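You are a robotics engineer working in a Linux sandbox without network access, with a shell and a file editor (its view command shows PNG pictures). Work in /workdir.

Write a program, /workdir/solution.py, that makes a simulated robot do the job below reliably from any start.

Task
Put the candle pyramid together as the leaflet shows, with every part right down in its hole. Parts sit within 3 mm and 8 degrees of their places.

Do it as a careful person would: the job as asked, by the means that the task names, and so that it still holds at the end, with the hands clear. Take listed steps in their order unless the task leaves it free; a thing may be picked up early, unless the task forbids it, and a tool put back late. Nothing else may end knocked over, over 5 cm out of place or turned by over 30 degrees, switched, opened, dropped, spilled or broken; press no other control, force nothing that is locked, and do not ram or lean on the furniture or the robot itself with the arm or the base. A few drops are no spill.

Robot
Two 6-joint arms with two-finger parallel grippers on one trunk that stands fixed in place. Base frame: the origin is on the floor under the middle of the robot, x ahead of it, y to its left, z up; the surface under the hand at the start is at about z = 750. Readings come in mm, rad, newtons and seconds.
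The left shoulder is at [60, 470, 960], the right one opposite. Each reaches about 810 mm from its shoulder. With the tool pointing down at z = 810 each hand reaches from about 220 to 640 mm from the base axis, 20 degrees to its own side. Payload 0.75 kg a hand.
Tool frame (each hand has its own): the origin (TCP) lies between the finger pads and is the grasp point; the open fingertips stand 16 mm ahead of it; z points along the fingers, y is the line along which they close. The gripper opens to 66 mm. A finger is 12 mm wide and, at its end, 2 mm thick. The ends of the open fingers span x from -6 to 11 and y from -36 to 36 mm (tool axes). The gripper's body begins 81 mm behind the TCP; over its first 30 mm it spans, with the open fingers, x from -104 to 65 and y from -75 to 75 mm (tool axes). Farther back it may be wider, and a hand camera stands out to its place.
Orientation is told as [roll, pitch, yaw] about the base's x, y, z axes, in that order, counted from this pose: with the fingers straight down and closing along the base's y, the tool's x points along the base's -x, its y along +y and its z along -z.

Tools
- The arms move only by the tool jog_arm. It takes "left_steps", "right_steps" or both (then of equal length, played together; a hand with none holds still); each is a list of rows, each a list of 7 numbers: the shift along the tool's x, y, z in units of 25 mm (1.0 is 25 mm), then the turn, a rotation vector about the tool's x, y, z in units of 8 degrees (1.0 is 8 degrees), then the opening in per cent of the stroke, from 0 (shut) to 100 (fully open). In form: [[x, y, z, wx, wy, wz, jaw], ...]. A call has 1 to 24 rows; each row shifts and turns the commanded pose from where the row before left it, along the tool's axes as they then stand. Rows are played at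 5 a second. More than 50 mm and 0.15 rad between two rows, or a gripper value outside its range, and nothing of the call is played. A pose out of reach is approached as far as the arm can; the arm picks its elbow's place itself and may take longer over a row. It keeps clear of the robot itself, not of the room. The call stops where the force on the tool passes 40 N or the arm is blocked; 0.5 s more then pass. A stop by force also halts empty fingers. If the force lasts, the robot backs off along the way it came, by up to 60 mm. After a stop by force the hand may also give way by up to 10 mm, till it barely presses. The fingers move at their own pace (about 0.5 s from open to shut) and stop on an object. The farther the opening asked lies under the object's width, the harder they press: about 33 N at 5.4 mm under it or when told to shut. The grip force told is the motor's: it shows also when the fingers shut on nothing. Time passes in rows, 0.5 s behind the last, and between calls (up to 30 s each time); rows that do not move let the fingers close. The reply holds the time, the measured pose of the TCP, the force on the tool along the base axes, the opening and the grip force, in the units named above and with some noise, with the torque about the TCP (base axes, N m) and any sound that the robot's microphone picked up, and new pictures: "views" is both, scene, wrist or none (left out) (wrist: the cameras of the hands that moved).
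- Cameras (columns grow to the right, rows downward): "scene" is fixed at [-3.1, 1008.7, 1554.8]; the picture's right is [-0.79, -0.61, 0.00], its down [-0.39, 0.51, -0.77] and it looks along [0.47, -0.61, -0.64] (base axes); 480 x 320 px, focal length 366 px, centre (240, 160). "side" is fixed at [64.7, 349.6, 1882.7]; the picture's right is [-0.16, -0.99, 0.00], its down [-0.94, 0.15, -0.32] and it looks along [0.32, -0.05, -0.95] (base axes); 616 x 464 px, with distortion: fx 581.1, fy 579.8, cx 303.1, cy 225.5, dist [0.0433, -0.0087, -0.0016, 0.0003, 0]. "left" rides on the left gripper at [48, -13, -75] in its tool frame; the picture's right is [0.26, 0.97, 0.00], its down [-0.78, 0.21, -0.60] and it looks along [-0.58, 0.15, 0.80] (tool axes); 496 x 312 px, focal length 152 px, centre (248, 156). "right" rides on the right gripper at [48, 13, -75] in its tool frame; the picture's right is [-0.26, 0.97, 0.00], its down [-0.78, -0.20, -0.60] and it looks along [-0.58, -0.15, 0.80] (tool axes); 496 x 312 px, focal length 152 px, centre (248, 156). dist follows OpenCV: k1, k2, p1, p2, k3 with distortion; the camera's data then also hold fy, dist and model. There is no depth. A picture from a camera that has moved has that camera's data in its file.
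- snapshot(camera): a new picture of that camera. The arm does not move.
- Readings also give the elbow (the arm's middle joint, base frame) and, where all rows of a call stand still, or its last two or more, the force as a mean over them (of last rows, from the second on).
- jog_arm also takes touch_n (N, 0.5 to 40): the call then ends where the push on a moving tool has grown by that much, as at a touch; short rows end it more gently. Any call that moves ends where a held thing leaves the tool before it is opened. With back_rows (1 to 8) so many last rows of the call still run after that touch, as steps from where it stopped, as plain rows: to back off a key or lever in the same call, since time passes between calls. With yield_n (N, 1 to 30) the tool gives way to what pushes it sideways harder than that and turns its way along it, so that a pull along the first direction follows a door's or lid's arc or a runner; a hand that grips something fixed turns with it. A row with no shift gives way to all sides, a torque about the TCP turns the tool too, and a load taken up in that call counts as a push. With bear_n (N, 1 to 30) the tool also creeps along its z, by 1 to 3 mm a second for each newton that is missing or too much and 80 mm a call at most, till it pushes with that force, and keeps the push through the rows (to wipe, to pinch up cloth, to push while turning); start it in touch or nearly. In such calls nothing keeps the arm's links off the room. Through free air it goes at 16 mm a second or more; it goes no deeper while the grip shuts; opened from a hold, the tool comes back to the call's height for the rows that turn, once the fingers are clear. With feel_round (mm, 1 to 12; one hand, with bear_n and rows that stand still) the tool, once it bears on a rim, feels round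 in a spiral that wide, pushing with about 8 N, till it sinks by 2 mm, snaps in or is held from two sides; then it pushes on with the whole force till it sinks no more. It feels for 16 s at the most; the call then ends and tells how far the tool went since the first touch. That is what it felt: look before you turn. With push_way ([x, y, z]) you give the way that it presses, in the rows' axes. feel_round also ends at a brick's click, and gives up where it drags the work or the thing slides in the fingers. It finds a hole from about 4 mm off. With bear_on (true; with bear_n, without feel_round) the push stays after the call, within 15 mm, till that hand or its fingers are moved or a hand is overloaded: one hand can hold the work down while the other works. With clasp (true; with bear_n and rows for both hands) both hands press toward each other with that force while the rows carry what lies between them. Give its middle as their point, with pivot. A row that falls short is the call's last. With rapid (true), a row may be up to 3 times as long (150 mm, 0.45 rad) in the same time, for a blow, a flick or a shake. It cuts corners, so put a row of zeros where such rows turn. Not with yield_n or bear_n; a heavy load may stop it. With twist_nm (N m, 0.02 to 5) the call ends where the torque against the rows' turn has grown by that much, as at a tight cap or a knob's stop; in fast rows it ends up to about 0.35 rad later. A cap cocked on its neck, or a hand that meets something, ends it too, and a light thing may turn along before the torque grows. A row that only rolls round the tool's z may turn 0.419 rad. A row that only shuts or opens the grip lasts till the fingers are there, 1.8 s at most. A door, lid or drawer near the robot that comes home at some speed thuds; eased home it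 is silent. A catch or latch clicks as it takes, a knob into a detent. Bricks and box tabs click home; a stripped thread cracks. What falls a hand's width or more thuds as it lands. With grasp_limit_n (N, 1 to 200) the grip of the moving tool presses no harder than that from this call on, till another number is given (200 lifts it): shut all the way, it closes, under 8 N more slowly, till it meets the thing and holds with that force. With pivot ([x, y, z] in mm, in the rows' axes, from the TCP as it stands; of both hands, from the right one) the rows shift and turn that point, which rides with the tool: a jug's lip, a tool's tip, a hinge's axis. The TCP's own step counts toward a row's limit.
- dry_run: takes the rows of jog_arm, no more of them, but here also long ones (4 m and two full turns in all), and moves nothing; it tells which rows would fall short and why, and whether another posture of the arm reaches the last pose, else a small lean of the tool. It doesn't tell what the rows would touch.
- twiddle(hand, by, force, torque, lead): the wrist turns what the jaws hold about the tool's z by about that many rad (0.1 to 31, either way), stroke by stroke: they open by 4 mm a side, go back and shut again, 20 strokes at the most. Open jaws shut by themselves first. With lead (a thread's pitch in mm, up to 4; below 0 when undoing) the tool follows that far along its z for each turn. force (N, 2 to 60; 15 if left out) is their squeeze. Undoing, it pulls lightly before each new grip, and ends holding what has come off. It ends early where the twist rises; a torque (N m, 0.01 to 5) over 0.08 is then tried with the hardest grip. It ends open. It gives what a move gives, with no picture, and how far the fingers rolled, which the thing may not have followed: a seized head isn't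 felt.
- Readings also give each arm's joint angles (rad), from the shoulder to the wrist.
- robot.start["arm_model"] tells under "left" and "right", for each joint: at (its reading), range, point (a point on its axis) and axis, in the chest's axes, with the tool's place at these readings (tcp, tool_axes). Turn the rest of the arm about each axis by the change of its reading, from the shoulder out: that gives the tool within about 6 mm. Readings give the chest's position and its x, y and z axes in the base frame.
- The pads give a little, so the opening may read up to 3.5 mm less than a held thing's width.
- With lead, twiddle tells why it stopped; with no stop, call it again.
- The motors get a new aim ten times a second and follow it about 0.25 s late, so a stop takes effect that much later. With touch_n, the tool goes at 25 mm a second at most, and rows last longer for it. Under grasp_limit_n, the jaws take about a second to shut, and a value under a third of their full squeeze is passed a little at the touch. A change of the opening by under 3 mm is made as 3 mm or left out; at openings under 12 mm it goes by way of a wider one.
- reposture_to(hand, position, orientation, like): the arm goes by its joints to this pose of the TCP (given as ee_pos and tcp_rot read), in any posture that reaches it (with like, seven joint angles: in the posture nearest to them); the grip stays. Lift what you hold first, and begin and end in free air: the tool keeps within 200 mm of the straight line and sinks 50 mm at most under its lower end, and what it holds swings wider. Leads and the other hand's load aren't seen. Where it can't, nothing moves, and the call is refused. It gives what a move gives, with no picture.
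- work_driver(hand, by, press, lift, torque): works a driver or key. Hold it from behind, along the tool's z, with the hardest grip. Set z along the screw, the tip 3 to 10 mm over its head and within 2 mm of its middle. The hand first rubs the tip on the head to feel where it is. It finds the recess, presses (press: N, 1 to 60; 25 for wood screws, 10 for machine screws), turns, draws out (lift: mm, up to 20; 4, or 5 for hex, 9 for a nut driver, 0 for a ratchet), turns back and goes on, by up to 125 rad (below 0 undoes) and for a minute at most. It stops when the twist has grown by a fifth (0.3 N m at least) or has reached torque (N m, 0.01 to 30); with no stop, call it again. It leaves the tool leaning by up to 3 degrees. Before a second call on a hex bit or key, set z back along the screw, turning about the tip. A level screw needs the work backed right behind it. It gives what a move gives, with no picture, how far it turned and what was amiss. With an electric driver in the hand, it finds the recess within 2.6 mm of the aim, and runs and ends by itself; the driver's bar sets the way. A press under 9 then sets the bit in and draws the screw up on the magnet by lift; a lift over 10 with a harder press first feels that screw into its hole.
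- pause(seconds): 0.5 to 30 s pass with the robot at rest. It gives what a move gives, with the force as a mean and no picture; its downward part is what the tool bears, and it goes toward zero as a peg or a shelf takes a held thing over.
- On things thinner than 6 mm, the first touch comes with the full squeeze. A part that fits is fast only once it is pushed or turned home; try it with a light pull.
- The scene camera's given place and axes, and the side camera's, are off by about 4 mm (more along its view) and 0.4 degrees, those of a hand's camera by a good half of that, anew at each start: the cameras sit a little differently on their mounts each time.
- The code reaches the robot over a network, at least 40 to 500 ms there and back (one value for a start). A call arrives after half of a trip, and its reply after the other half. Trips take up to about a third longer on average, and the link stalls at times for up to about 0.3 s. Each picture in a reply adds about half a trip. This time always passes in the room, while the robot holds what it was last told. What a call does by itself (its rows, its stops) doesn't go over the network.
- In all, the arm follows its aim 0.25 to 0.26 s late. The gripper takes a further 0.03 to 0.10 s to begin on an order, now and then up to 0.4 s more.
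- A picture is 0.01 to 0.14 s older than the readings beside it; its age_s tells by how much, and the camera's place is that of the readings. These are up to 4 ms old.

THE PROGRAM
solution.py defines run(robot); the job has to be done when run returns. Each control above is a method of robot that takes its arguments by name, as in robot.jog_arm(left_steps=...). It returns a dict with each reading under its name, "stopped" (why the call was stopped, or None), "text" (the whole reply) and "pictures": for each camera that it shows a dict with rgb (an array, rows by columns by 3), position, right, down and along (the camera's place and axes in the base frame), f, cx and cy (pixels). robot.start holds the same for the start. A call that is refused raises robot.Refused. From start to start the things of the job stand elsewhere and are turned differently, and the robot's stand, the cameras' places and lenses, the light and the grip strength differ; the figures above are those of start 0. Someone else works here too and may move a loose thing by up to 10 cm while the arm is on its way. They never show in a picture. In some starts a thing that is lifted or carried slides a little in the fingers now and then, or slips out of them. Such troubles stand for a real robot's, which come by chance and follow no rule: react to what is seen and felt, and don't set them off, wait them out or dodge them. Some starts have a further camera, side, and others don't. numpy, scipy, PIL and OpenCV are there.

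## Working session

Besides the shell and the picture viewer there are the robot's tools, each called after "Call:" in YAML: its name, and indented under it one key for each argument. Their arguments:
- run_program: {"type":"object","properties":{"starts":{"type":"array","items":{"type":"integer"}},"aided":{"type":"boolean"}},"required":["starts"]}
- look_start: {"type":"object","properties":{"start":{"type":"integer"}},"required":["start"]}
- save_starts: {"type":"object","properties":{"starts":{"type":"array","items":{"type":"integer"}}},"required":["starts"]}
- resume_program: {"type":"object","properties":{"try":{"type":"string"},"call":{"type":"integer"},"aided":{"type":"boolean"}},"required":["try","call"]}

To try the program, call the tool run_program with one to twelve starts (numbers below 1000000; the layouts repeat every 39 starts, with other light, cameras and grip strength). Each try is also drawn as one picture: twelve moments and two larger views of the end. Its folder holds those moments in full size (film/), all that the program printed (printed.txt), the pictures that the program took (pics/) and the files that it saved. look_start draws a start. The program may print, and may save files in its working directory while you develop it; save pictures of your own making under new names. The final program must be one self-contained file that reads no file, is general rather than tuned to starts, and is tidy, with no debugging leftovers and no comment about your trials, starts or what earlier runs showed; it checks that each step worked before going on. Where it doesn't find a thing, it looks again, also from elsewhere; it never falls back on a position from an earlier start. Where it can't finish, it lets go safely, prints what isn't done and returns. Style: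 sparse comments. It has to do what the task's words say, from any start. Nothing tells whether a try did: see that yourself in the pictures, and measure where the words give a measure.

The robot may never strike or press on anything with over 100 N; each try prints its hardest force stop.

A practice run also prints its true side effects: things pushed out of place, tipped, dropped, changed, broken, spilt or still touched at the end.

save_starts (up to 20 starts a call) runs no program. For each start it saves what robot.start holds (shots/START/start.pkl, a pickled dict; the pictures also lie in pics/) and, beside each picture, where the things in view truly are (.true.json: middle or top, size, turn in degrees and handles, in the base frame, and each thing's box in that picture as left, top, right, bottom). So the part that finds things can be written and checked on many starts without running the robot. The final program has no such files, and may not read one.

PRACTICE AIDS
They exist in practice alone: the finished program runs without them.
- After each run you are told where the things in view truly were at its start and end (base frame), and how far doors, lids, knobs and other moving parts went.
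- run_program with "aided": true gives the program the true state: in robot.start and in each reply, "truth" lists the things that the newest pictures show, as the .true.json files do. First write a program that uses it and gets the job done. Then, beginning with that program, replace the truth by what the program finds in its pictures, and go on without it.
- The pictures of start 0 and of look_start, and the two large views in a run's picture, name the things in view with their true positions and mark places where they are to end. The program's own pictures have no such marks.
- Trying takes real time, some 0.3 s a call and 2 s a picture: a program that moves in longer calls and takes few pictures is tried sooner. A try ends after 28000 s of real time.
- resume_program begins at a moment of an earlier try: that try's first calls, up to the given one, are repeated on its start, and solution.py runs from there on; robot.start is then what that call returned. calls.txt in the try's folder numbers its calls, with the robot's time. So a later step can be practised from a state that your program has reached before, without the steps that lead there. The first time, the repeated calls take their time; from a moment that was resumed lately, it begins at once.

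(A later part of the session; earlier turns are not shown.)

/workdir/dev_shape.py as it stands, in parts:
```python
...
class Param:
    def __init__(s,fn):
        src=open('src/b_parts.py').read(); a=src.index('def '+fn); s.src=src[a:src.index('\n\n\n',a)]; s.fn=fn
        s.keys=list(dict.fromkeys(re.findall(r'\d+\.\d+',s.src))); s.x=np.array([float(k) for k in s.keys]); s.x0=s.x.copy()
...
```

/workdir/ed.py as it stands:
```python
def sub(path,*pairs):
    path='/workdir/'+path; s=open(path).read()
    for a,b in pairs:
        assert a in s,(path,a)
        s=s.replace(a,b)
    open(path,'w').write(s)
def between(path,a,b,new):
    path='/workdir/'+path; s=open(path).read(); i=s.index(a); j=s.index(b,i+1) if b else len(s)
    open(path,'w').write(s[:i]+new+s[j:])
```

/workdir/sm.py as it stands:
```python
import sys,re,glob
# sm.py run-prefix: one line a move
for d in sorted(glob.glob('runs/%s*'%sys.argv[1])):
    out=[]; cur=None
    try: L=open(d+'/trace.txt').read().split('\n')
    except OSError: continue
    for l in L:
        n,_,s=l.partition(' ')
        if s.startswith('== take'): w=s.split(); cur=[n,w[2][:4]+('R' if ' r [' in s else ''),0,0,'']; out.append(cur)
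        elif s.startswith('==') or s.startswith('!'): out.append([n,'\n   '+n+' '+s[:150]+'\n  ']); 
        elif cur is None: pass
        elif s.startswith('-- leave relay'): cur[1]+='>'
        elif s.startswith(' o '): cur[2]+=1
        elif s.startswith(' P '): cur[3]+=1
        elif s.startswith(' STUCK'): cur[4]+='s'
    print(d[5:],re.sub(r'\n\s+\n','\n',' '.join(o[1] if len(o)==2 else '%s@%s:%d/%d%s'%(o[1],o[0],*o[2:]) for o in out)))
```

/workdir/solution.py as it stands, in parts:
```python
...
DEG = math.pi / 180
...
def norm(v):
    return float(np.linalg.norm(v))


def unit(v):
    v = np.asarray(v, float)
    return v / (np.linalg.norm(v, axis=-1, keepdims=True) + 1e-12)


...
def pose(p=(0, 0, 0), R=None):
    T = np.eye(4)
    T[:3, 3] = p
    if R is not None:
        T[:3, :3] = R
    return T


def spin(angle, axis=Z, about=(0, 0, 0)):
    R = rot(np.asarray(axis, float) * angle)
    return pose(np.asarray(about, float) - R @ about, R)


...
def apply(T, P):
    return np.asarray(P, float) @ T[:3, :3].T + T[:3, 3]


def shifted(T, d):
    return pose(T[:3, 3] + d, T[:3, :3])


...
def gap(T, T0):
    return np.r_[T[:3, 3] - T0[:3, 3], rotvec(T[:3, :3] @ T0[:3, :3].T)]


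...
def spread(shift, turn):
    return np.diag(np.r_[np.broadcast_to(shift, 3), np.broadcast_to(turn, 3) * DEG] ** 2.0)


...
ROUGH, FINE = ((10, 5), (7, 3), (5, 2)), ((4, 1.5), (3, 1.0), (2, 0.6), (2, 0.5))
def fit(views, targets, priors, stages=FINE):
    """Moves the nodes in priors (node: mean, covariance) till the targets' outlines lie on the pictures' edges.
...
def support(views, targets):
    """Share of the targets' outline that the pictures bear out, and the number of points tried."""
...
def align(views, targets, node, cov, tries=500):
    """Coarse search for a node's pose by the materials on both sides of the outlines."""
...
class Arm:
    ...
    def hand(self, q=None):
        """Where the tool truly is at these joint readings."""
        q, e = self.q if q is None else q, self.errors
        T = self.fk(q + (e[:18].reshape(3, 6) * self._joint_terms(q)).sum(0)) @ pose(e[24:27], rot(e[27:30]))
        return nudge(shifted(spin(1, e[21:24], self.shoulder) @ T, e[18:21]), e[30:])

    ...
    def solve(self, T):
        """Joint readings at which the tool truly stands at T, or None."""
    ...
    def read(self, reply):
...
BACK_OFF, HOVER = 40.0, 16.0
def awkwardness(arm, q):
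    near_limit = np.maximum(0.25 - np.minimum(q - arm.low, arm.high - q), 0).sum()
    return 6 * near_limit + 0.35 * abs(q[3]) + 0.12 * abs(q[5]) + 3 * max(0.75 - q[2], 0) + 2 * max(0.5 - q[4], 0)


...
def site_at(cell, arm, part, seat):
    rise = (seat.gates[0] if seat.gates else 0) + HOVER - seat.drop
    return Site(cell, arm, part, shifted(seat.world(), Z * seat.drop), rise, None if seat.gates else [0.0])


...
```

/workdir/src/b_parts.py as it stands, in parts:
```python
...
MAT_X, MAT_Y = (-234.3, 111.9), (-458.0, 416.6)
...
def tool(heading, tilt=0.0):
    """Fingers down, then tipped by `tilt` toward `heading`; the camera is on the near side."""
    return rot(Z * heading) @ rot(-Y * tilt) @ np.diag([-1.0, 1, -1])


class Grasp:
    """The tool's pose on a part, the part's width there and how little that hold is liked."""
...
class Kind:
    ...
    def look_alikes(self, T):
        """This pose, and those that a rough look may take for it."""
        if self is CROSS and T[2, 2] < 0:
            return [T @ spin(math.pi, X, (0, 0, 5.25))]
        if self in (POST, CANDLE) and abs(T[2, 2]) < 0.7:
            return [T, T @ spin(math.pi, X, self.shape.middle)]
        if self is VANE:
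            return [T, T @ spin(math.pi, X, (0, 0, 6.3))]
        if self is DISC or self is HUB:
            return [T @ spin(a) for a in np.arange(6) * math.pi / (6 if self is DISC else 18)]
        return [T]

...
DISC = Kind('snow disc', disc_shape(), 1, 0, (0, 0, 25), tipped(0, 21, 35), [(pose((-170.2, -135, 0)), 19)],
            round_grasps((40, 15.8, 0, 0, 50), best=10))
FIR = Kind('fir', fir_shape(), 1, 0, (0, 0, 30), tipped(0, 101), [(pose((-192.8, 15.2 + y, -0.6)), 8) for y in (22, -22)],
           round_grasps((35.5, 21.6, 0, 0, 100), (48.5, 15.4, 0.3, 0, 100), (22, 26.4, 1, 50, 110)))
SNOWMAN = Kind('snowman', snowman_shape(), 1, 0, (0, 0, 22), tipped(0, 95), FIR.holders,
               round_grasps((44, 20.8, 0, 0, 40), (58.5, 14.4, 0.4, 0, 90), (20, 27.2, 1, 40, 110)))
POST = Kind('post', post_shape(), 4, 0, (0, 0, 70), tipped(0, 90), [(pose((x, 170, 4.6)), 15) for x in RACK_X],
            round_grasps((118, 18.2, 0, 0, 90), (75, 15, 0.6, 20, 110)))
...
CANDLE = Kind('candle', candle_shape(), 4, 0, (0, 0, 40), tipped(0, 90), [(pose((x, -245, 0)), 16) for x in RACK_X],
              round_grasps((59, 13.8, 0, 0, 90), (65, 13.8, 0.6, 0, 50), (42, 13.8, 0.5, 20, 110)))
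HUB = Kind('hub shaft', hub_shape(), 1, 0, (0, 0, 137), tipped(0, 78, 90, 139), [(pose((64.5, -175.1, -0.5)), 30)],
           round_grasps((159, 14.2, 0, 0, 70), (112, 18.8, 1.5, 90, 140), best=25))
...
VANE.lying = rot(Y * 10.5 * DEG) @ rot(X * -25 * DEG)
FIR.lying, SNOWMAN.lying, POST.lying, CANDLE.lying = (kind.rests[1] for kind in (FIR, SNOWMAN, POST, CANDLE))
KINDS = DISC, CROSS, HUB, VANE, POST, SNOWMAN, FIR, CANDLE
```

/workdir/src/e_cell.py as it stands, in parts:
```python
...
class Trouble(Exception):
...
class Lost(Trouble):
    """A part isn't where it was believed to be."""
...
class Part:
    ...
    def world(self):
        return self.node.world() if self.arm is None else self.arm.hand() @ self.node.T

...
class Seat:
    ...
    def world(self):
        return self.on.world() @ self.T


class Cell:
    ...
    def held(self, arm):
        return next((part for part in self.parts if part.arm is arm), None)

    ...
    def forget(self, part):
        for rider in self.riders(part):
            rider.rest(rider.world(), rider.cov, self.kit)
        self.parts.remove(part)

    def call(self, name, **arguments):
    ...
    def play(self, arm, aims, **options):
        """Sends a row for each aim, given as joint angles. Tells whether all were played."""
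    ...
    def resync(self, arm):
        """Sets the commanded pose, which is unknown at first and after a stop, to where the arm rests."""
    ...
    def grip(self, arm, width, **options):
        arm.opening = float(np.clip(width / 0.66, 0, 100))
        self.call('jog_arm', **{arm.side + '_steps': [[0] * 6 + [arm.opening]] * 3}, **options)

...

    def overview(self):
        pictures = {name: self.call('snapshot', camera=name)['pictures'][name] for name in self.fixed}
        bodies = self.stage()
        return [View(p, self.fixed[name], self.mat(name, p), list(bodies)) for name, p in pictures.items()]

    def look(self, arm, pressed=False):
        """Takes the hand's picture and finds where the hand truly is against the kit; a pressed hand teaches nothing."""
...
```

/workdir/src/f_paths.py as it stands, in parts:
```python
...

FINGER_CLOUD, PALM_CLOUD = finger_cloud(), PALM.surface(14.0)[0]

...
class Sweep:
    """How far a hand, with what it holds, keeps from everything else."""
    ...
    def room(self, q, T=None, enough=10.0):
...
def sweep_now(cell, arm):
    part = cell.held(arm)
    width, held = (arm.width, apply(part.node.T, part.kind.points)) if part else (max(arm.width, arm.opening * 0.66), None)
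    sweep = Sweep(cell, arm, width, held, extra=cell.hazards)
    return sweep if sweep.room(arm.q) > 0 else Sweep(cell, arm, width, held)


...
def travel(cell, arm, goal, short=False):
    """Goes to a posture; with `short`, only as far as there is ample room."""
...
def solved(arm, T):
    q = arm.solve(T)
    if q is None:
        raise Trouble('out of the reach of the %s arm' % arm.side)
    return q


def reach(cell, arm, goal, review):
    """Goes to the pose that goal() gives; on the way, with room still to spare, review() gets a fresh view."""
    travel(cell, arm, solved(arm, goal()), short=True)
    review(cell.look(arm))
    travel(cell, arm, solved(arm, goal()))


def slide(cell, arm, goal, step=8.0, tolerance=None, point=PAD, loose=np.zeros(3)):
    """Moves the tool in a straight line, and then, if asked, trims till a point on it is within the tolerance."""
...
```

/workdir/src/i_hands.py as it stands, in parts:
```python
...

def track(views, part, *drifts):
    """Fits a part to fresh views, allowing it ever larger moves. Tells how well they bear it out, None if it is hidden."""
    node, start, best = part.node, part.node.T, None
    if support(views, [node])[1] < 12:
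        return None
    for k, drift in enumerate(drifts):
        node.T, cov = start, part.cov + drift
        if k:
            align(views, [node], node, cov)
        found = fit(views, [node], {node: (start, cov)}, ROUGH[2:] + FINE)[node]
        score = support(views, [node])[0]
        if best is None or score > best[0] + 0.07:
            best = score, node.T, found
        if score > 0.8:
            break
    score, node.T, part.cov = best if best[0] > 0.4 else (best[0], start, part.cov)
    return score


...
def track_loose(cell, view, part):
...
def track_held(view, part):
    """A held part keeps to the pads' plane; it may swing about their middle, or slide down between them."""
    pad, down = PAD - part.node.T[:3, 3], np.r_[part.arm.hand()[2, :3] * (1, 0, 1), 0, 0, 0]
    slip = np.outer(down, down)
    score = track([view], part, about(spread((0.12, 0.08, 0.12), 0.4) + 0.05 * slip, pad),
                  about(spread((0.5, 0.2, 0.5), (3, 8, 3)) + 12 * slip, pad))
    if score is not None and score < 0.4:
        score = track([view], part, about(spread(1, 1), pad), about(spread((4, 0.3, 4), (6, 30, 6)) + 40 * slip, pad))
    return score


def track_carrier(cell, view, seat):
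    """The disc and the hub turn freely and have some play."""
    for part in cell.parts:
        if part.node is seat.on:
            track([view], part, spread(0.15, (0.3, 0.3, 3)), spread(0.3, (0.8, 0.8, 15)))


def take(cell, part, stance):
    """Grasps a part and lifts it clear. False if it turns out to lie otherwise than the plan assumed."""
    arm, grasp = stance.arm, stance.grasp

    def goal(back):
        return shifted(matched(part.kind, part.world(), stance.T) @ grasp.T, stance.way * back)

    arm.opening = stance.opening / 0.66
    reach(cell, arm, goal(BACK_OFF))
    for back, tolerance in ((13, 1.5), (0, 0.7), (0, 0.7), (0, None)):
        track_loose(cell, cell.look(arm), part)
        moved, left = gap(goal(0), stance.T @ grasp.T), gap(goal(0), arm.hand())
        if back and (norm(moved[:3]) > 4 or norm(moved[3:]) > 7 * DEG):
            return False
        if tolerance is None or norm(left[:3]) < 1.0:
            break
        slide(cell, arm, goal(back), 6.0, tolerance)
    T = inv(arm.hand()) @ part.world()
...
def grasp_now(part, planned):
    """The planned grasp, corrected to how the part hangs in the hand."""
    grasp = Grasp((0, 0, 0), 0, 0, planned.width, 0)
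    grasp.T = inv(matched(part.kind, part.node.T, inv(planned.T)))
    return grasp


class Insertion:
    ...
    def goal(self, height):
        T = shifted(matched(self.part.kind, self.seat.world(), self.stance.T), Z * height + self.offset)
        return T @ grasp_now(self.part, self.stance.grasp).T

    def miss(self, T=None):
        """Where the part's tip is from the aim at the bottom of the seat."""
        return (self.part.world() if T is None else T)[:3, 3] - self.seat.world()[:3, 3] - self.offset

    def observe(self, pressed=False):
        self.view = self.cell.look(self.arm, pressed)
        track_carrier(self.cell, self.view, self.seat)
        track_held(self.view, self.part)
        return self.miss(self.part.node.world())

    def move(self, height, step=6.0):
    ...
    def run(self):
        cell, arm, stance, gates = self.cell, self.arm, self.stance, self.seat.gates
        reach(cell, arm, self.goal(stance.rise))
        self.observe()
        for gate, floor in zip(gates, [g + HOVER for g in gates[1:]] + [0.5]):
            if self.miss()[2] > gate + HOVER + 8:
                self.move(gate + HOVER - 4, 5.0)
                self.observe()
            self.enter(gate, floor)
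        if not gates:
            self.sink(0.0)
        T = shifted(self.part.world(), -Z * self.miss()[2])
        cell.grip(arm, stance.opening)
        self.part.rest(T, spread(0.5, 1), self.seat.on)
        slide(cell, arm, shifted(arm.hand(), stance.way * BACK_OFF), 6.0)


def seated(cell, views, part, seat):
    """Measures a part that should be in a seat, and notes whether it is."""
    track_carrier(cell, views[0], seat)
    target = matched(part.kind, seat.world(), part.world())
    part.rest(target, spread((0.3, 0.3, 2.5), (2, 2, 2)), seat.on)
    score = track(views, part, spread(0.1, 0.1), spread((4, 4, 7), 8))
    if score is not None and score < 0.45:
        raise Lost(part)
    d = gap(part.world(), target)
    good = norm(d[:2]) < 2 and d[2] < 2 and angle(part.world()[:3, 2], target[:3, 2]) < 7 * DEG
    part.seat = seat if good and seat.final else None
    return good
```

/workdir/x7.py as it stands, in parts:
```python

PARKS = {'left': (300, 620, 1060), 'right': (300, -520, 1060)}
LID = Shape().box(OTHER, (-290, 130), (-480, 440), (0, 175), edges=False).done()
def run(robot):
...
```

Call:
run_program:
  starts: [22,35]
  aided: true

```text
start 22: the program crashed; ended at 0 s after 0 calls; force stops 0; side effects: none; picture: runs/022_start22/film.png
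truly, at the start (base frame, mm): snow disc middle [355.0, 155.0, 787.0], turned -90.0 degrees; wooden fir middle [380.0, 382.0, 794.0], turned -167.0 degrees; wooden snowman middle [370.0, 302.0, 793.0], turned 32.0 degrees; turned post middle [360.0, 460.0, 838.0], turned -90.0 degrees; pyramid candle middle [360.0, 45.0, 797.0], turned -90.0 degrees; turned post middle [440.0, 460.0, 838.0], turned -90.0 degrees; pyramid candle middle [440.0, 45.0, 797.0], turned -90.0 degrees; turned post middle [520.0, 460.0, 838.0], turned -90.0 degrees; pyramid candle middle [520.0, 45.0, 797.0], turned -90.0 degrees; turned post middle [600.0, 460.0, 838.0], turned -90.0 degrees; pyramid candle middle [600.0, 45.0, 797.0], turned -90.0 degrees; cross frame middle [553.0, 608.0, 767.0], turned 81.0 degrees; hub shaft middle [589.0, 113.0, 848.0], turned -90.0 degrees; wooden vane middle [340.0, 594.0, 777.0], turned 90.0 degrees; wooden vane middle [430.0, 594.0, 777.0], turned 90.0 degrees; wooden vane middle [340.0, -75.0, 777.0], turned -90.0 degrees
truly, at the end (base frame, mm): snow disc middle [355.0, 155.0, 787.0], turned -90.0 degrees; wooden fir middle [380.0, 382.0, 794.0], turned -167.0 degrees; wooden snowman middle [370.0, 302.0, 793.0], turned 32.0 degrees; turned post middle [360.0, 460.0, 838.0], turned -90.0 degrees; pyramid candle middle [360.0, 45.0, 797.0], turned -90.0 degrees; turned post middle [440.0, 460.0, 838.0], turned -90.0 degrees; pyramid candle middle [440.0, 45.0, 797.0], turned -90.0 degrees; turned post middle [520.0, 460.0, 838.0], turned -90.0 degrees; pyramid candle middle [520.0, 45.0, 797.0], turned -90.0 degrees; turned post middle [600.0, 460.0, 838.0], turned -90.0 degrees; pyramid candle middle [600.0, 45.0, 797.0], turned -90.0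 degrees; cross frame middle [553.0, 608.0, 767.0], turned 81.0 degrees; hub shaft middle [589.0, 113.0, 848.0], turned -90.0 degrees; wooden vane middle [340.0, 594.0, 777.0], turned 90.0 degrees; wooden vane middle [430.0, 594.0, 777.0], turned 90.0 degrees; wooden vane middle [340.0, -75.0, 777.0], turned -90.0 degrees
Traceback (most recent call last):
  File "solution.py", line 2149, in <module>
    _wrap(_G, 'drag', lambda r, c, s: _say('== dragged', c.kit.T[:2, 3], math.atan2(c.kit.T[1, 0], c.kit.T[0, 0]) / DEG), lambda c, s: _say('== drag', s, 'from', c.kit.T[:2, 3]))
    ~~~~~^^^^^^^^^^^^^^^^^^^^^^^^^^^^^^^^^^^^^^^^^^^^^^^^^^^^^^^^^^^^^^^^^^^^^^^^^^^^^^^^^^^^^^^^^^^^^^^^^^^^^^^^^^^^^^^^^^^^^^^^^^^^^^^^^^^^^^^^^^^^^^^^^^^^^^^^^^^^^^^^^^^^^^^^^
  File "solution.py", line 2116, in _wrap
    f = owner[name] if isinstance(owner, dict) else getattr(owner, name)
        ~~~~~^^^^^^
KeyError: 'drag'

start 35: the program crashed; ended at 0 s after 0 calls; force stops 0; side effects: none; picture: runs/022_start35/film.png
truly, at the start (base frame, mm): snow disc middle [355.0, 105.0, 787.0], turned -90.0 degrees; wooden fir middle [333.0, 330.0, 794.0], turned 24.0 degrees; wooden snowman middle [504.0, 57.0, 793.0], turned 175.0 degrees; turned post middle [360.0, 410.0, 838.0], turned -90.0 degrees; pyramid candle middle [360.0, -5.0, 797.0], turned -90.0 degrees; turned post middle [440.0, 410.0, 838.0], turned -90.0 degrees; pyramid candle middle [440.0, -5.0, 797.0], turned -90.0 degrees; turned post middle [520.0, 410.0, 838.0], turned -90.0 degrees; pyramid candle middle [520.0, -5.0, 797.0], turned -90.0 degrees; turned post middle [600.0, 410.0, 838.0], turned -90.0 degrees; pyramid candle middle [600.0, -5.0, 797.0], turned -90.0 degrees; cross frame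 middle [611.0, 515.0, 767.0], turned -16.0 degrees; hub shaft middle [589.0, 63.0, 848.0], turned -90.0 degrees; wooden vane middle [340.0, 544.0, 777.0], turned 90.0 degrees; wooden vane middle [430.0, 544.0, 777.0], turned 90.0 degrees; wooden vane middle [340.0, -125.0, 777.0], turned -90.0 degrees
truly, at the end (base frame, mm): snow disc middle [355.0, 105.0, 787.0], turned -90.0 degrees; wooden fir middle [333.0, 330.0, 794.0], turned 24.0 degrees; wooden snowman middle [504.0, 57.0, 793.0], turned 175.0 degrees; turned post middle [360.0, 410.0, 838.0], turned -90.0 degrees; pyramid candle middle [360.0, -5.0, 797.0], turned -90.0 degrees; turned post middle [440.0, 410.0, 838.0], turned -90.0 degrees; pyramid candle middle [440.0, -5.0, 797.0], turned -90.0 degrees; turned post middle [520.0, 410.0, 838.0], turned -90.0 degrees; pyramid candle middle [520.0, -5.0, 797.0], turned -90.0 degrees; turned post middle [600.0, 410.0, 838.0], turned -90.0 degrees; pyramid candle middle [600.0, -5.0, 797.0], turned -90.0 degrees; cross frame middle [611.0, 515.0, 767.0], turned -16.0 degrees; hub shaft middle [589.0, 63.0, 848.0], turned -90.0 degrees; wooden vane middle [340.0, 544.0, 777.0], turned 90.0 degrees; wooden vane middle [430.0, 544.0, 777.0], turned 90.0 degrees; wooden vane middle [340.0, -125.0, 777.0], turned -90.0 degrees
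Traceback (most recent call last):
  File "solution.py", line 2149, in <module>
    _wrap(_G, 'drag', lambda r, c, s: _say('== dragged', c.kit.T[:2, 3], math.atan2(c.kit.T[1, 0], c.kit.T[0, 0]) / DEG), lambda c, s: _say('== drag', s, 'from', c.kit.T[:2, 3]))
    ~~~~~^^^^^^^^^^^^^^^^^^^^^^^^^^^^^^^^^^^^^^^^^^^^^^^^^^^^^^^^^^^^^^^^^^^^^^^^^^^^^^^^^^^^^^^^^^^^^^^^^^^^^^^^^^^^^^^^^^^^^^^^^^^^^^^^^^^^^^^^^^^^^^^^^^^^^^^^^^^^^^^^^^^^^^^^^
  File "solution.py", line 2116, in _wrap
    f = owner[name] if isinstance(owner, dict) else getattr(owner, name)
        ~~~~~^^^^^^
KeyError: 'drag'
```

```bash
cd /workdir && cat > tmp.py <<'EOF'
from ed import *
sub('src/b_parts.py',("FIR.lying, SNOWMAN.lying, POST.lying, CANDLE.lying = (kind.rests[1] for kind in (FIR, SNOWMAN, POST, CANDLE))\n",
 "for _kind in FIR, SNOWMAN, POST, CANDLE, HUB:\n    _kind.lying = _kind.rests[1]\n"),
 ("""        if self is DISC or self is HUB:
            return [T @ spin(a) for a in np.arange(6) * math.pi / (6 if self is DISC else 18)]
""",""))
sub('src/e_cell.py',("    def overview(self):",'''    def follow_kit(self, views):
        """Finds the kit again after it has been shifted."""
        cov = spread((6, 6, 0.01), (0.01, 0.01, 3))
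        align(views, [self.kit], self.kit, cov)
        fit(views, [self.kit], {self.kit: (self.kit.T, cov)}, ROUGH + FINE)

    def overview(self):'''),("        self.parts.remove(part)\n","        self.parts = [p for p in self.parts if p is not part]\n"))
sub('src/f_paths.py',("def reach(",'''def withdraw(cell, arm):
    """Draws a hand up or back out of a tight place."""
    cell.resync(arm)
    for _ in range(8):
        sweep, T = sweep_now(cell, arm), arm.hand()
        if sweep.room(arm.q) > 8:
            return
        goals = [shifted(T, 15 * way) for way in (Z, unit(Z - T[:3, 2]), -T[:3, 2])]
        rooms = [-99 if arm.solve(U) is None else sweep.room(arm.solve(U), U) for U in goals]
        slide(cell, arm, goals[0 if cell.held(arm) and rooms[0] > -99 else int(np.argmax(rooms))], 5.0)


def park(cell, arm):
    q = solved(arm, pose(PARKS[arm.side], tool(0)))
    if np.abs(q - arm.q).max() > 0.1:
        travel(cell, arm, q)


def reach('''),
("FINGER_CLOUD, PALM_CLOUD =","PARKS = {'left': (300, 620, 1060), 'right': (300, -520, 1060)}\nFINGER_CLOUD, PALM_CLOUD ="))
between('src/i_hands.py','def track(','def pin','''def track(views, part, *drifts, riders=()):
    """Fits a part to fresh views, allowing it ever larger moves. Tells how well they bear it out, None if it is hidden."""
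    node, start, best = part.node, part.node.T, None
    targets = [node] + [rider.node for rider in riders]
    if support(views, targets)[1] < 12:
        return None
    for k, drift in enumerate(drifts):
        node.T, cov = start, part.cov + drift
        if k:
            align(views, targets, node, cov)
        found = fit(views, targets, {node: (start, cov)}, ROUGH[2:] + FINE)[node]
        score = support(views, targets)[0]
        if best is None or score > best[0] + 0.07:
            best = score, node.T, found
        if score > 0.8:
            break
    score, node.T, part.cov = best if best[0] > 0.4 else (best[0], start, part.cov)
    return score


''')
between('src/i_hands.py','def track_carrier','def take','''def orient(cell, views, part):
    """Finds how the disc or the hub is turned, from its holes and from what it carries."""
    node, start, found = part.node, part.node.T, []
    targets = [node] + [rider.node for rider in cell.riders(part)]
    step, period = (20, 180) if part.kind is DISC else (10, 60)
    for turn in range(0, 360 if len(targets) > 1 else period, step):
        node.T = start @ spin(turn * DEG)
        cov = fit(views, targets, {node: (node.T, spread(0.3, (0.5, 0.5, 8)))}, ROUGH[2:] + FINE[:3])[node]
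        found.append((support(views, targets)[0], -turn, node.T, cov))
    score, _, node.T, part.cov = max(found)
    return score


def track_carrier(cell, views, seat):
    """The disc and the hub turn freely and have some play."""
    for part in cell.parts:
        if part.node is seat.on:
            riders = [rider for rider in cell.riders(part) if rider.seat]
            score = track(views, part, spread(0.15, (0.3, 0.3, 3)), spread(0.3, (0.8, 0.8, 15)), riders=riders)
            if score is not None and score < 0.55 and orient(cell, views, part) < 0.45:
                raise Lost(part)


''')
sub('src/i_hands.py',('''    arm.opening = stance.opening / 0.66
    reach(cell, arm, goal(BACK_OFF))
''','''    def review(view):
        for other in cell.parts:
            near = norm(apply(other.world(), other.kind.key) - goal(0)[:3, 3]) < 110
            if other is part or near and not other.seat and not part.tries:
                track_loose(cell, view, other)

    arm.opening = stance.opening / 0.66
    reach(cell, arm, lambda: goal(BACK_OFF), review)
'''),
('''40 * slip, pad))
    return score
''','''40 * slip, pad))
    if score is not None and score < 0.35:
        raise Lost(part)
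'''),
('''        track_carrier(self.cell, self.view, self.seat)
        track_held(self.view, self.part)
        return self.miss(self.part.node.world())
''','''        track_carrier(self.cell, [self.view], self.seat)
        track_held(self.view, self.part)
        return self.miss(self.part.node.world())

    def review(self, view=None):
        """Chooses the stance anew if the part has shifted in the hand or the seat has turned."""
        if view:
            track_carrier(self.cell, [view], self.seat)
            track_held(view, self.part)
        change = gap(self.goal(self.seat.drop), self.stance.T @ self.stance.grasp.T)
        if norm(change[:3]) > 2.5 or norm(change[3:]) > 4 * DEG:
            stance = site_at(self.cell, self.arm, self.part, self.seat).stance(grasp_now(self.part, self.stance.grasp))
            if stance is None:
                raise Trouble('the %s hangs badly in the hand' % self.part.kind.name)
            self.stance = stance
'''),
('''        cell, arm, stance, gates = self.cell, self.arm, self.stance, self.seat.gates
        reach(cell, arm, self.goal(stance.rise))
        self.observe()
        for gate, floor in zip(gates, [g + HOVER for g in gates[1:]] + [0.5]):''',
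'''        cell, arm, gates, drop = self.cell, self.arm, self.seat.gates, self.seat.drop
        self.review()
        reach(cell, arm, lambda: self.goal(self.stance.rise + drop), self.review)
        self.observe()
        stance = self.stance
        for gate, floor in zip(gates, [g + HOVER for g in gates[1:]] + [drop + 0.5 - min(self.part.tries, 2)]):'''),
("    track_carrier(cell, views[0], seat)\n","    track_carrier(cell, views, seat)\n"),
("    good = norm(d[:2]) < 2 and d[2] < 2 and","    good = score is not None and norm(d[:2]) < 2.2 and d[2] < 2 and"))
EOF
python tmp.py && cat >> src/i_hands.py <<'EOF'


HANDLES = [(np.array((x, 170, 13.0)), 30.2, (0, 180)) for x in (-165, -125, -85)] + [
    (np.array((-170.4, -135, 13.0)), 40.2, (0, 90, 180, 270))]


def handle(cell, shift):
    """The arm, the tool's pose on the kit and the rack's width with which the board is best pulled this way."""
    found, middle = [], np.array([np.mean(MAT_X), np.mean(MAT_Y), 0])
    for arm, (at, width, headings) in itertools.product(cell.arms, HANDLES):
        sweep = Sweep(cell, arm, width + 22, alone=True)
        lever = abs(np.cross(cell.kit.T[:3, :3] @ (at - middle), unit(shift))[2])
        for heading, tilt in itertools.product(headings, range(-20, 61, 10)):
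            grasp = Grasp(at, heading * DEG, tilt, width, 0).T
            T = cell.kit.T @ grasp
            path = [arm.solve(shifted(T, d - T[:3, 2] * back)) for d in (0, shift) for back in (0, BACK_OFF)]
            if all(q is not None for q in path) and min(sweep.room(q) for q in path[:2]) > 2.5:
                cost = max(awkwardness(arm, q) for q in path) + lever / 60 + abs(tilt) / 60
                found.append((cost, len(found), arm, grasp, width))
    if not found:
        raise Trouble('the board has no free handle')
    return min(found)[2:]


def drag(cell, shift):
    """Pulls the kit's board across the table by one of its racks."""
    arm, grasp, width = handle(cell, shift)
    park(cell, cell.other(arm))
    arm.opening = (width + 22) / 0.66
    reach(cell, arm, lambda: cell.kit.T @ grasp @ pose(-BACK_OFF * Z), lambda view: None)
    for back in (15, 0):
        cell.look(arm)
        slide(cell, arm, cell.kit.T @ grasp @ pose(-back * Z), 6.0, 1.2)
    cell.grip(arm, 0)
    start = arm.hand()
    try:
        if abs(arm.width - width) < 5:
            slide(cell, arm, shifted(start, shift + 4 * unit(shift)), 3.0)
    finally:
        cell.kit.T = shifted(cell.kit.T, gap(arm.hand(), start)[:3] * (1, 1, 0))
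        cell.resync(arm)
        cell.grip(arm, width + 22)
    slide(cell, arm, arm.hand() @ pose(-BACK_OFF * Z), 6.0)
    cell.follow_kit(cell.overview())
    cell.look(arm)
EOF
sh build.sh dev_trace.py dev_log.py && python -c "exec(open('solution.py').read())" && python -m pyflakes solution.py 2>&1 | head
```

```text
python3.13: No module named pyflakes
```

Call:
run_program:
  starts: [22,35]
  aided: true

```text
start 22: the program ran to its end; ended at 2436 s after 1355 calls; force stops 0; side effects: none; picture: runs/023_start22/film.png
truly, at the start (base frame, mm): snow disc middle [355.0, 155.0, 787.0], turned -90.0 degrees; wooden fir middle [380.0, 382.0, 794.0], turned -167.0 degrees; wooden snowman middle [370.0, 302.0, 793.0], turned 32.0 degrees; turned post middle [360.0, 460.0, 838.0], turned -90.0 degrees; pyramid candle middle [360.0, 45.0, 797.0], turned -90.0 degrees; turned post middle [440.0, 460.0, 838.0], turned -90.0 degrees; pyramid candle middle [440.0, 45.0, 797.0], turned -90.0 degrees; turned post middle [520.0, 460.0, 838.0], turned -90.0 degrees; pyramid candle middle [520.0, 45.0, 797.0], turned -90.0 degrees; turned post middle [600.0, 460.0, 838.0], turned -90.0 degrees; pyramid candle middle [600.0, 45.0, 797.0], turned -90.0 degrees; cross frame middle [553.0, 608.0, 767.0], turned 81.0 degrees; hub shaft middle [589.0, 113.0, 848.0], turned -90.0 degrees; wooden vane middle [340.0, 594.0, 777.0], turned 90.0 degrees; wooden vane middle [430.0, 594.0, 777.0], turned 90.0 degrees; wooden vane middle [340.0, -75.0, 777.0], turned -90.0 degrees
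truly, at the end (base frame, mm): snow disc middle [524.0, 290.0, 794.0], turned -63.0 degrees; wooden snowman middle [508.0, 320.0, 820.0], turned 42.0 degrees; turned post middle [480.0, 339.0, 839.0], turned -108.0 degrees; pyramid candle middle [525.0, 207.0, 819.0], turned 19.0 degrees; turned post middle [480.0, 243.0, 839.0], turned -126.0 degrees; pyramid candle middle [607.0, 291.0, 819.0], turned -89.0 degrees; turned post middle [576.0, 339.0, 839.0], turned -106.0 degrees; pyramid candle middle [524.0, 373.0, 819.0], turned -156.0 degrees; turned post middle [576.0, 243.0, 839.0], turned -110.0 degrees; pyramid candle middle [441.0, 290.0, 819.0], turned -134.0 degrees; cross frame middle [532.0, 292.0, 898.0], turned 0.0 degrees; hub shaft middle [533.0, 292.0, 888.0], turned -72.0 degrees; wooden vane middle [580.0, 345.0, 948.0], turned 48.0 degrees; wooden vane middle [555.0, 224.0, 947.0], turned -72.0 degrees; wooden vane middle [603.0, 276.0, 947.0], turned -12.0 degrees; wooden vane middle [485.0, 238.0, 946.0], turned -132.0 degrees
trouble: no clear way for the left arm
trouble: there is no way to bring a vane to its place
trouble: there is no way to bring a vane to its place
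trouble: there is no way to bring a cross frame to its place
trouble: there is no way to bring a post to its place
trouble: there is no way to bring a snowman to its place
trouble: there is no way to bring a cross frame to its place
not done: 1 x cross frame
not done: 1 x hub shaft
not done: 5 x vane

start 35: the program ran to its end; ended at 2347 s after 1568 calls; force stops 0; side effects: none; picture: runs/023_start35/film.png
truly, at the start (base frame, mm): snow disc middle [355.0, 105.0, 787.0], turned -90.0 degrees; wooden fir middle [333.0, 330.0, 794.0], turned 24.0 degrees; wooden snowman middle [504.0, 57.0, 793.0], turned 175.0 degrees; turned post middle [360.0, 410.0, 838.0], turned -90.0 degrees; pyramid candle middle [360.0, -5.0, 797.0], turned -90.0 degrees; turned post middle [440.0, 410.0, 838.0], turned -90.0 degrees; pyramid candle middle [440.0, -5.0, 797.0], turned -90.0 degrees; turned post middle [520.0, 410.0, 838.0], turned -90.0 degrees; pyramid candle middle [520.0, -5.0, 797.0], turned -90.0 degrees; turned post middle [600.0, 410.0, 838.0], turned -90.0 degrees; pyramid candle middle [600.0, -5.0, 797.0], turned -90.0 degrees; cross frame middle [611.0, 515.0, 767.0], turned -16.0 degrees; hub shaft middle [589.0, 63.0, 848.0], turned -90.0 degrees; wooden vane middle [340.0, 544.0, 777.0], turned 90.0 degrees; wooden vane middle [430.0, 544.0, 777.0], turned 90.0 degrees; wooden vane middle [340.0, -125.0, 777.0], turned -90.0 degrees
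truly, at the end (base frame, mm): snow disc middle [525.0, 240.0, 793.0], turned -82.0 degrees; wooden fir middle [529.0, 206.0, 821.0], turned -131.0 degrees; wooden snowman middle [520.0, 273.0, 820.0], turned -172.0 degrees; turned post middle [573.0, 287.0, 838.0], turned -77.0 degrees; pyramid candle middle [608.0, 239.0, 819.0], turned -76.0 degrees; turned post middle [573.0, 191.0, 838.0], turned -99.0 degrees; pyramid candle middle [525.0, 156.0, 819.0], turned 9.0 degrees; turned post middle [476.0, 191.0, 838.0], turned -124.0 degrees; pyramid candle middle [525.0, 322.0, 819.0], turned -117.0 degrees; turned post middle [477.0, 288.0, 838.0], turned -105.0 degrees; pyramid candle middle [442.0, 239.0, 819.0], turned -90.0 degrees; cross frame middle [525.0, 239.0, 897.0], turned 0.0 degrees; hub shaft middle [524.0, 238.0, 889.0], turned -62.0 degrees; wooden vane middle [566.0, 182.0, 949.0], turned -61.0 degrees; wooden vane middle [602.0, 241.0, 938.0], turned -3.0 degrees; wooden vane middle [568.0, 304.0, 936.0], turned 58.0 degrees
trouble: the hub shaft is not where it was
trouble: out of the reach of the left arm
trouble: there is no way to bring a vane to its place
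trouble: the hub shaft is not where it was
trouble: the cross frame is not where it was
trouble: a fir is missing
trouble: a fir is missing
not done: 1 x fir
not done: 1 x cross frame
not done: 1 x candle
not done: 1 x hub shaft
not done: 6 x vane
```

```bash
cd /workdir && python sm.py 023
```

```text
023_start22 
   29 == survey 19 seated 0
   snow@29:2/1 fir@62:3/1 snow@94:3/1 post@129:4/2 post@172:5/2 post@231:3/2 post@272:5/4 cros@324:2/1 cand@360:3/2 cand@403:14/7 cand@551:3/1 cand>@607:2/2s 
   643 ! TROUBLE no clear way for the left arm in run>reach>travel>route
   648 ! put_away
   cand@673:7/5 hub@744:6/2 vane@835:2/1 vane@886:2/1 vane@927:2/1 vane@966:3/1 vaneR>@1008:2/1 vane@1059:6/4s 
   1126 ! TROUBLE there is no way to bring a vane to its place in step
   1147 ! NOT SEATED vane [-1.8,-1.4,0.7] t 3.7 s 0.82
   1149 ! NOT SEATED vane [-1.6,-1.6,0.7] t 3.7 s 0.81
   1149 == survey 19 seated 17
   vane@1149:3/2s 
   1206 ! TROUBLE there is no way to bring a vane to its place in step
   1226 ! NOT SEATED vane [1,2.6,-0.9] t 3.6 s 0.78
   1226 ! NOT SEATED cross frame [7.8,2.7,-0.2] t 1.4 s 0.77
   1239 ! NOT SEATED vane [2.1,-1,-1.7] t 4.1 s 0.83
   1241 ! NOT SEATED vane [2.3,-0.8,-1.7] t 3.7 s 0.85
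   1241 == survey 19 seated 16
   1241 ! TROUBLE there is no way to bring a cross frame to its place in step
   1263 ! NOT SEATED vane [0.1,0,2.4] t 2.4 s 0.68
   1263 ! NOT SEATED vane [0.1,0.1,2.5] t 3.4 s 0.8
   1263 ! NOT SEATED post [-2.3,0.5,0.5] t 3.7 s 0.89
   1278 ! NOT SEATED post [-2.3,0.5,0.5] t 3.8 s 0.88
   1278 ! NOT SEATED vane [0.1,0,2.5] t 2.6 s 0.71
   1278 ! NOT SEATED vane [0.1,0.1,2.5] t 3.4 s 0.81
   1278 == survey 19 seated 14
   1278 ! TROUBLE there is no way to bring a post to its place in step
   1300 ! NOT SEATED hub shaft [8.2,2.7,-0.6] t 0.5 s 0.84
   1300 ! NOT SEATED vane [-1,-0.9,2.2] t 4.6 s 0.86
   1300 ! NOT SEATED snowman [0,0.1,2.1] t 0.9 s 0.87
   1315 ! NOT SEATED snowman [-0.1,0.1,2.2] t 1.4 s 0.86
   1315 == survey 19 seated 12
   1315 ! TROUBLE there is no way to bring a snowman to its place in step
   1337 ! NOT SEATED vane [3.1,1,-2.8] t 4.4 s 0.8
   1351 ! NOT SEATED candle [-1.4,2.8,-1.2] t 2.5 s 0.75
   1353 == survey 19 seated 12
   1353 ! TROUBLE there is no way to bring a cross frame to its place in step
  
023_start35 
   29 == survey 19 seated 0
   snow@29:3/1 fir@64:10/4 snow@164:4/3 post@208:8/4 post@290:2/1 post@327:3/1 post@366:10/4 cros@479:3/1 cand@523:8/4 cand@621:5/4 cand@673:4/3 candR>@728:4/1 cand@789:3/1 hub@831:0/0 
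   846 ! stopped stopped in row 10 (left hand): the held thing left the tool; the commanded pose is now the measured one
   846 ! TROUBLE the hub shaft is not where it was in take>slide>follow>play
   846 ! forget hub shaft
   885 == survey 19 seated 12
   hub@887:7/2 vane@982:2/1 vane@1015:2/1 vane@1059:6/4s vane@1129:4/2 vaneR>@1185:2/1 vane@1237:4/1 
   1292 ! TROUBLE out of the reach of the left arm in run>slide>solved
   vane@1292:2/2s 
   1335 ! TROUBLE there is no way to bring a vane to its place in step
   1355 ! NOT SEATED vane [1.4,1.8,0.2] t 4.7 s 0.8
   1355 ! NOT SEATED vane [-2.1,-0.8,3.3] t 4.3 s 0.81
   1371 ! NOT SEATED vane [1.5,1.9,0.2] t 4.7 s 0.81
   1371 ! NOT SEATED vane [-2.1,-0.9,3.4] t 4.3 s 0.82
   1371 == survey 19 seated 16
   vane@1373:2/1 vane>@1416:2/2s 
   1433 ! TROUBLE the hub shaft is not where it was in run>reach>review>track_carrier
   1434 ! put_away
   1454 ! forget hub shaft
   1474 ! forget vane
   1474 ! forget vane
   1474 ! forget vane
   1474 ! forget vane
   1474 ! NOT SEATED cross frame [0.5,6.9,0.3] t 0.2 s 0.69
   1487 ! forget hub shaft
   1487 ! forget vane
   1487 ! forget vane
   1489 == survey 15 seated 11
   cros@1491:0/0 
   1494 ! TROUBLE the cross frame is not where it was in take>reach>review>track_loose
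   1494 ! forget cross frame
   1495 ! unsure look 0.54
   1514 ! TROUBLE the candle is not where it was in seated
   1514 ! forget candle
   1514 ! NOT SEATED snowman [0.5,-2.6,-3.4] t 2.6 s 0.7
   1514 ! forget vane
   1527 ! TROUBLE the fir is not where it was in seated
   1527 ! forget fir
   1529 ! NOT SEATED snowman [-0.5,-3,-3.4] t 2.3 s 0.71
   1529 == survey 11 seated 8
   1529 ! TROUBLE a fir is missing in step
   1566 == survey 13 seated 9
   1566 ! TROUBLE a fir is missing in step
  
```

```bash
cd /workdir && tr() { awk -v a=$2 -v b=$3 '$1>=a && $1<=b' runs/$1/trace.txt | sed -E 's/ s 0\.[0-9]+//; s/  +/ /g' | awk '{ if ($2=="o"||$2=="P") printf "%s; ", $0; else printf "\n%s\n", $0 }' | grep -v '^$'; }; declare -f tr | sed 's/^tr ()/trc ()/' > trc.sh; . ./trc.sh; unset -f tr; trc 023_start22 403 551; trc 023_start22 1059 1126; trc 023_start35 64 163; trc 023_start35 366 478;  trc 023_start35 831 981
```

```text
403 seated candle [-1.3,0,-1.1] t 2
403 == take candle l [-166,-245,0] tilt 1 g [0,65] 20 tool 20 c 0 t 678
418 taken w 12.6 [-0.2,-0.1,0.3,-0.8,1.4,0.3]
418 -- leave final [0,-84,21] tool 20 c 0.5
424 o [0.8,-1.8,25.1] t 0.2; 434 o [-2.2,1.5,13.3] t 0.1; 438 o [0,-0.4,14] t 0.6; 440 P [0.6,-0.7,12.1] t 0.2; 450 o [-0.2,-0.1,12.2] t 0.7; 452 P [1.3,-1.3,12] t 0.6; 462 o [-0.5,-1.2,13.9] t 0.6 off [0.3,0.9]; 471 o [0.5,-1.3,13] t 1.4 off [0.3,0.9]; 480 o [1,1,14.2] t 0.8 off [0.3,0.9]; 489 o [-1.5,0.3,10.5] t 0.6 off [0.3,0.9]; 491 P [-0.4,0.9,7.7] t 0.6 off [0.3,0.9]; 502 o [-0.4,-0.6,12.5] t 1 off [-0.3,-0.9]; 511 o [-2.5,0.8,12.5] t 0.5 off [-0.3,-0.9]; 520 o [-0.3,-0.2,12.9] t 1 off [-0.3,-0.9]; 522 P [0.9,-1.2,12.1] t 0.4 off [-0.3,-0.9]; 526 o [-0.2,-0.5,12.3] t 0.3 off [-0.9,0.3]; 528 P [1.1,-2,10.5] t 0.3 off [-0.9,0.3]; 533 o [0,-0.1,12] t 0.8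 off [0.9,-0.3]; 535 P [0.2,-0.6,10.7] t 0.5 off [0.9,-0.3]; 545 o [0,-0.6,13.5] t 0.9 off [0.6,1.9]; 547 P [-0.2,-0.4,5.6] t 0.4 off [0.6,1.9]; 
548 sunk [-0.1,0.7,0.5]
551 seated candle [-0.1,0,-0.7] t 0.5
551 == take candle l [-5,-245,0] tilt 0 g [0,59] 20 tool 20 c 0.2 t 912
1059 == take vane l [-185,-315,16] tilt 4 g [23,10] 10 tool 6 c 1.9 t 1820
1080 taken w 2.7 [0.1,0.1,-0.9,0,0.1,-0.2]
1080 -- leave final [-5,21,183] tool 10 c 0.5
1087 o [-1.5,0.2,31.7] t 0.5; 1095 o [0.2,0,19.8] t 0.1; 1097 P [1,-0.1,13.4] t 0.6; 1103 o [0.9,0.2,17.6] t 0.1; 1107 o [0.5,-0.1,17.8] t 0.2; 1109 P [1.1,-0.1,14.2] t 0.6; 1114 o [0.6,0.1,17.9] t 0.4 off [-0.5,0.9]; 1117 o [0.4,0,18.5] t 0.5 off [-0.5,0.9]; 1119 P [0.4,-0.3,10.1] t 1.5 off [-0.5,0.9]; 
1122 STUCK [0.1,-0.4,1.7]
1123 P [0.5,-0.7,2.5] t 4 off [-0.3,0.4]; 
1126 seated vane [-0.2,0,0.4] t 2.3
1126 ! TROUBLE there is no way to bring a vane to its place in step
64 seated snow disc [-0.1,0.3,0.3] t 0.8
64 == take fir l [-192,90,-1] tilt 1 g [0,36] 20 tool 20 c 0.4 t 98
83 taken w 20.7 [-0.3,0.2,-0.5,-0.2,0.9,0.1]
83 -- leave final [4,-33,27] tool 21 c 0
90 o [0,0.7,22.8] t 0.8; 95 o [-0.5,-0.3,13.7] t 1; 99 o [-0.6,0.2,11.4] t 1.2; 101 o [-0.1,-0.2,12.1] t 1.5; 103 P [-3.5,-1.1,7.2] t 1.2; 112 o [0.5,0.2,11.2] t 1.4; 114 P [2.6,0.5,7.1] t 1.6; 117 o [2.5,0.2,10.7] t 1.1 off [0.9,-0.4]; 127 o [-0.9,-0.6,10.2] t 0.6 off [0.9,-0.4]; 136 o [-1.3,-0.7,12.6] t 0.7 off [0.9,-0.4]; 145 o [-1.2,-0.4,11] t 1.2 off [0.9,-0.4]; 147 P [-5.6,-1.7,7.7] t 1.1 off [0.9,-0.4]; 158 o [0,0.3,9.9] t 2.2 off [-0.9,0.4]; 160 P [0.7,0.2,3.6] t 2.6 off [-0.9,0.4]; 
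161 sunk [1.6,-0.7,0.4]
366 seated post [-0.1,0,-1.2] t 0.1
366 == take post l [74,170,5] tilt 1 g [0,118] 20 tool 19 c 0 t 482
380 taken w 15 [-1,0.1,0.4,0,-0.4,0]
380 -- leave final [-48,48,5] tool 20 c 0
386 o [0.3,0.8,28.7] t 0; 396 o [0.3,1.4,21] t 0.3; 406 o [2.4,-1.1,20.5] t 1.6; 416 o [5.8,-2,18.8] t 2.9; 426 o [1.4,-2.2,18.1] t 1.9; 428 P [4.9,-3.7,18] t 1.4; 438 o [1.3,-1,15.6] t 1.5; 447 o [0.5,-0.1,16.2] t 0.8; 449 P [1.7,-0.6,14.5] t 0.8; 457 o [-0.2,0.2,15.8] t 0.9 off [1,-0.2]; 459 P [0.5,-0.2,13.5] t 0.8 off [1,-0.2]; 464 o [-0.1,-0.6,16.4] t 0.9 off [-1,0.2]; 471 o [0.2,0.3,16] t 0.9 off [-1,0.2]; 473 P [0.7,0.3,10.3] t 0.8 off [-1,0.2]; 
476 sunk [0.5,0.8,1.1]
831 seated candle [0,-0.1,-0.1] t 0.4
831 == take hub shaft l [65,-173,0] tilt 2 g [-2,162] 40 tool 40 c 0.1 t 1133
846 ! stopped stopped in row 10 (left hand): the held thing left the tool; the commanded pose is now the measured one
846 ! TROUBLE the hub shaft is not where it was in take>slide>follow>play
846 ! forget hub shaft
868 seated candle [0,0,-0.9] t 0.5
885 == survey 19 seated 12
887 == take hub shaft l [64,-175,-2] tilt 2 g [-2,162] 40 tool 38 c 0.2 t 1247
909 taken w 13.7 [-0.4,0,-2.1,0.3,0.7,-0.3]
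909 -- leave final [0,0,38] tool 40 c 0.2
915 o [2.2,1.2,116.4] t 0.4; 925 o [0,-1.4,106.3] t 0.9; 934 o [1.3,0.6,106.7] t 0.8; 941 o [-0.2,0.4,106.4] t 0.6; 943 P [-1.1,2,97] t 0.7; 
955 sunk [-0.5,-0.9,33.3]
962 o [-0.8,-0.4,21.8] t 0.6; 971 o [-0.3,-1.1,22.7] t 0.7; 975 o [0.2,-0.1,22.7] t 0.6; 977 P [-1.6,-0.3,11.6] t 0.8; 
979 sunk [-1.3,1.9,0]
```

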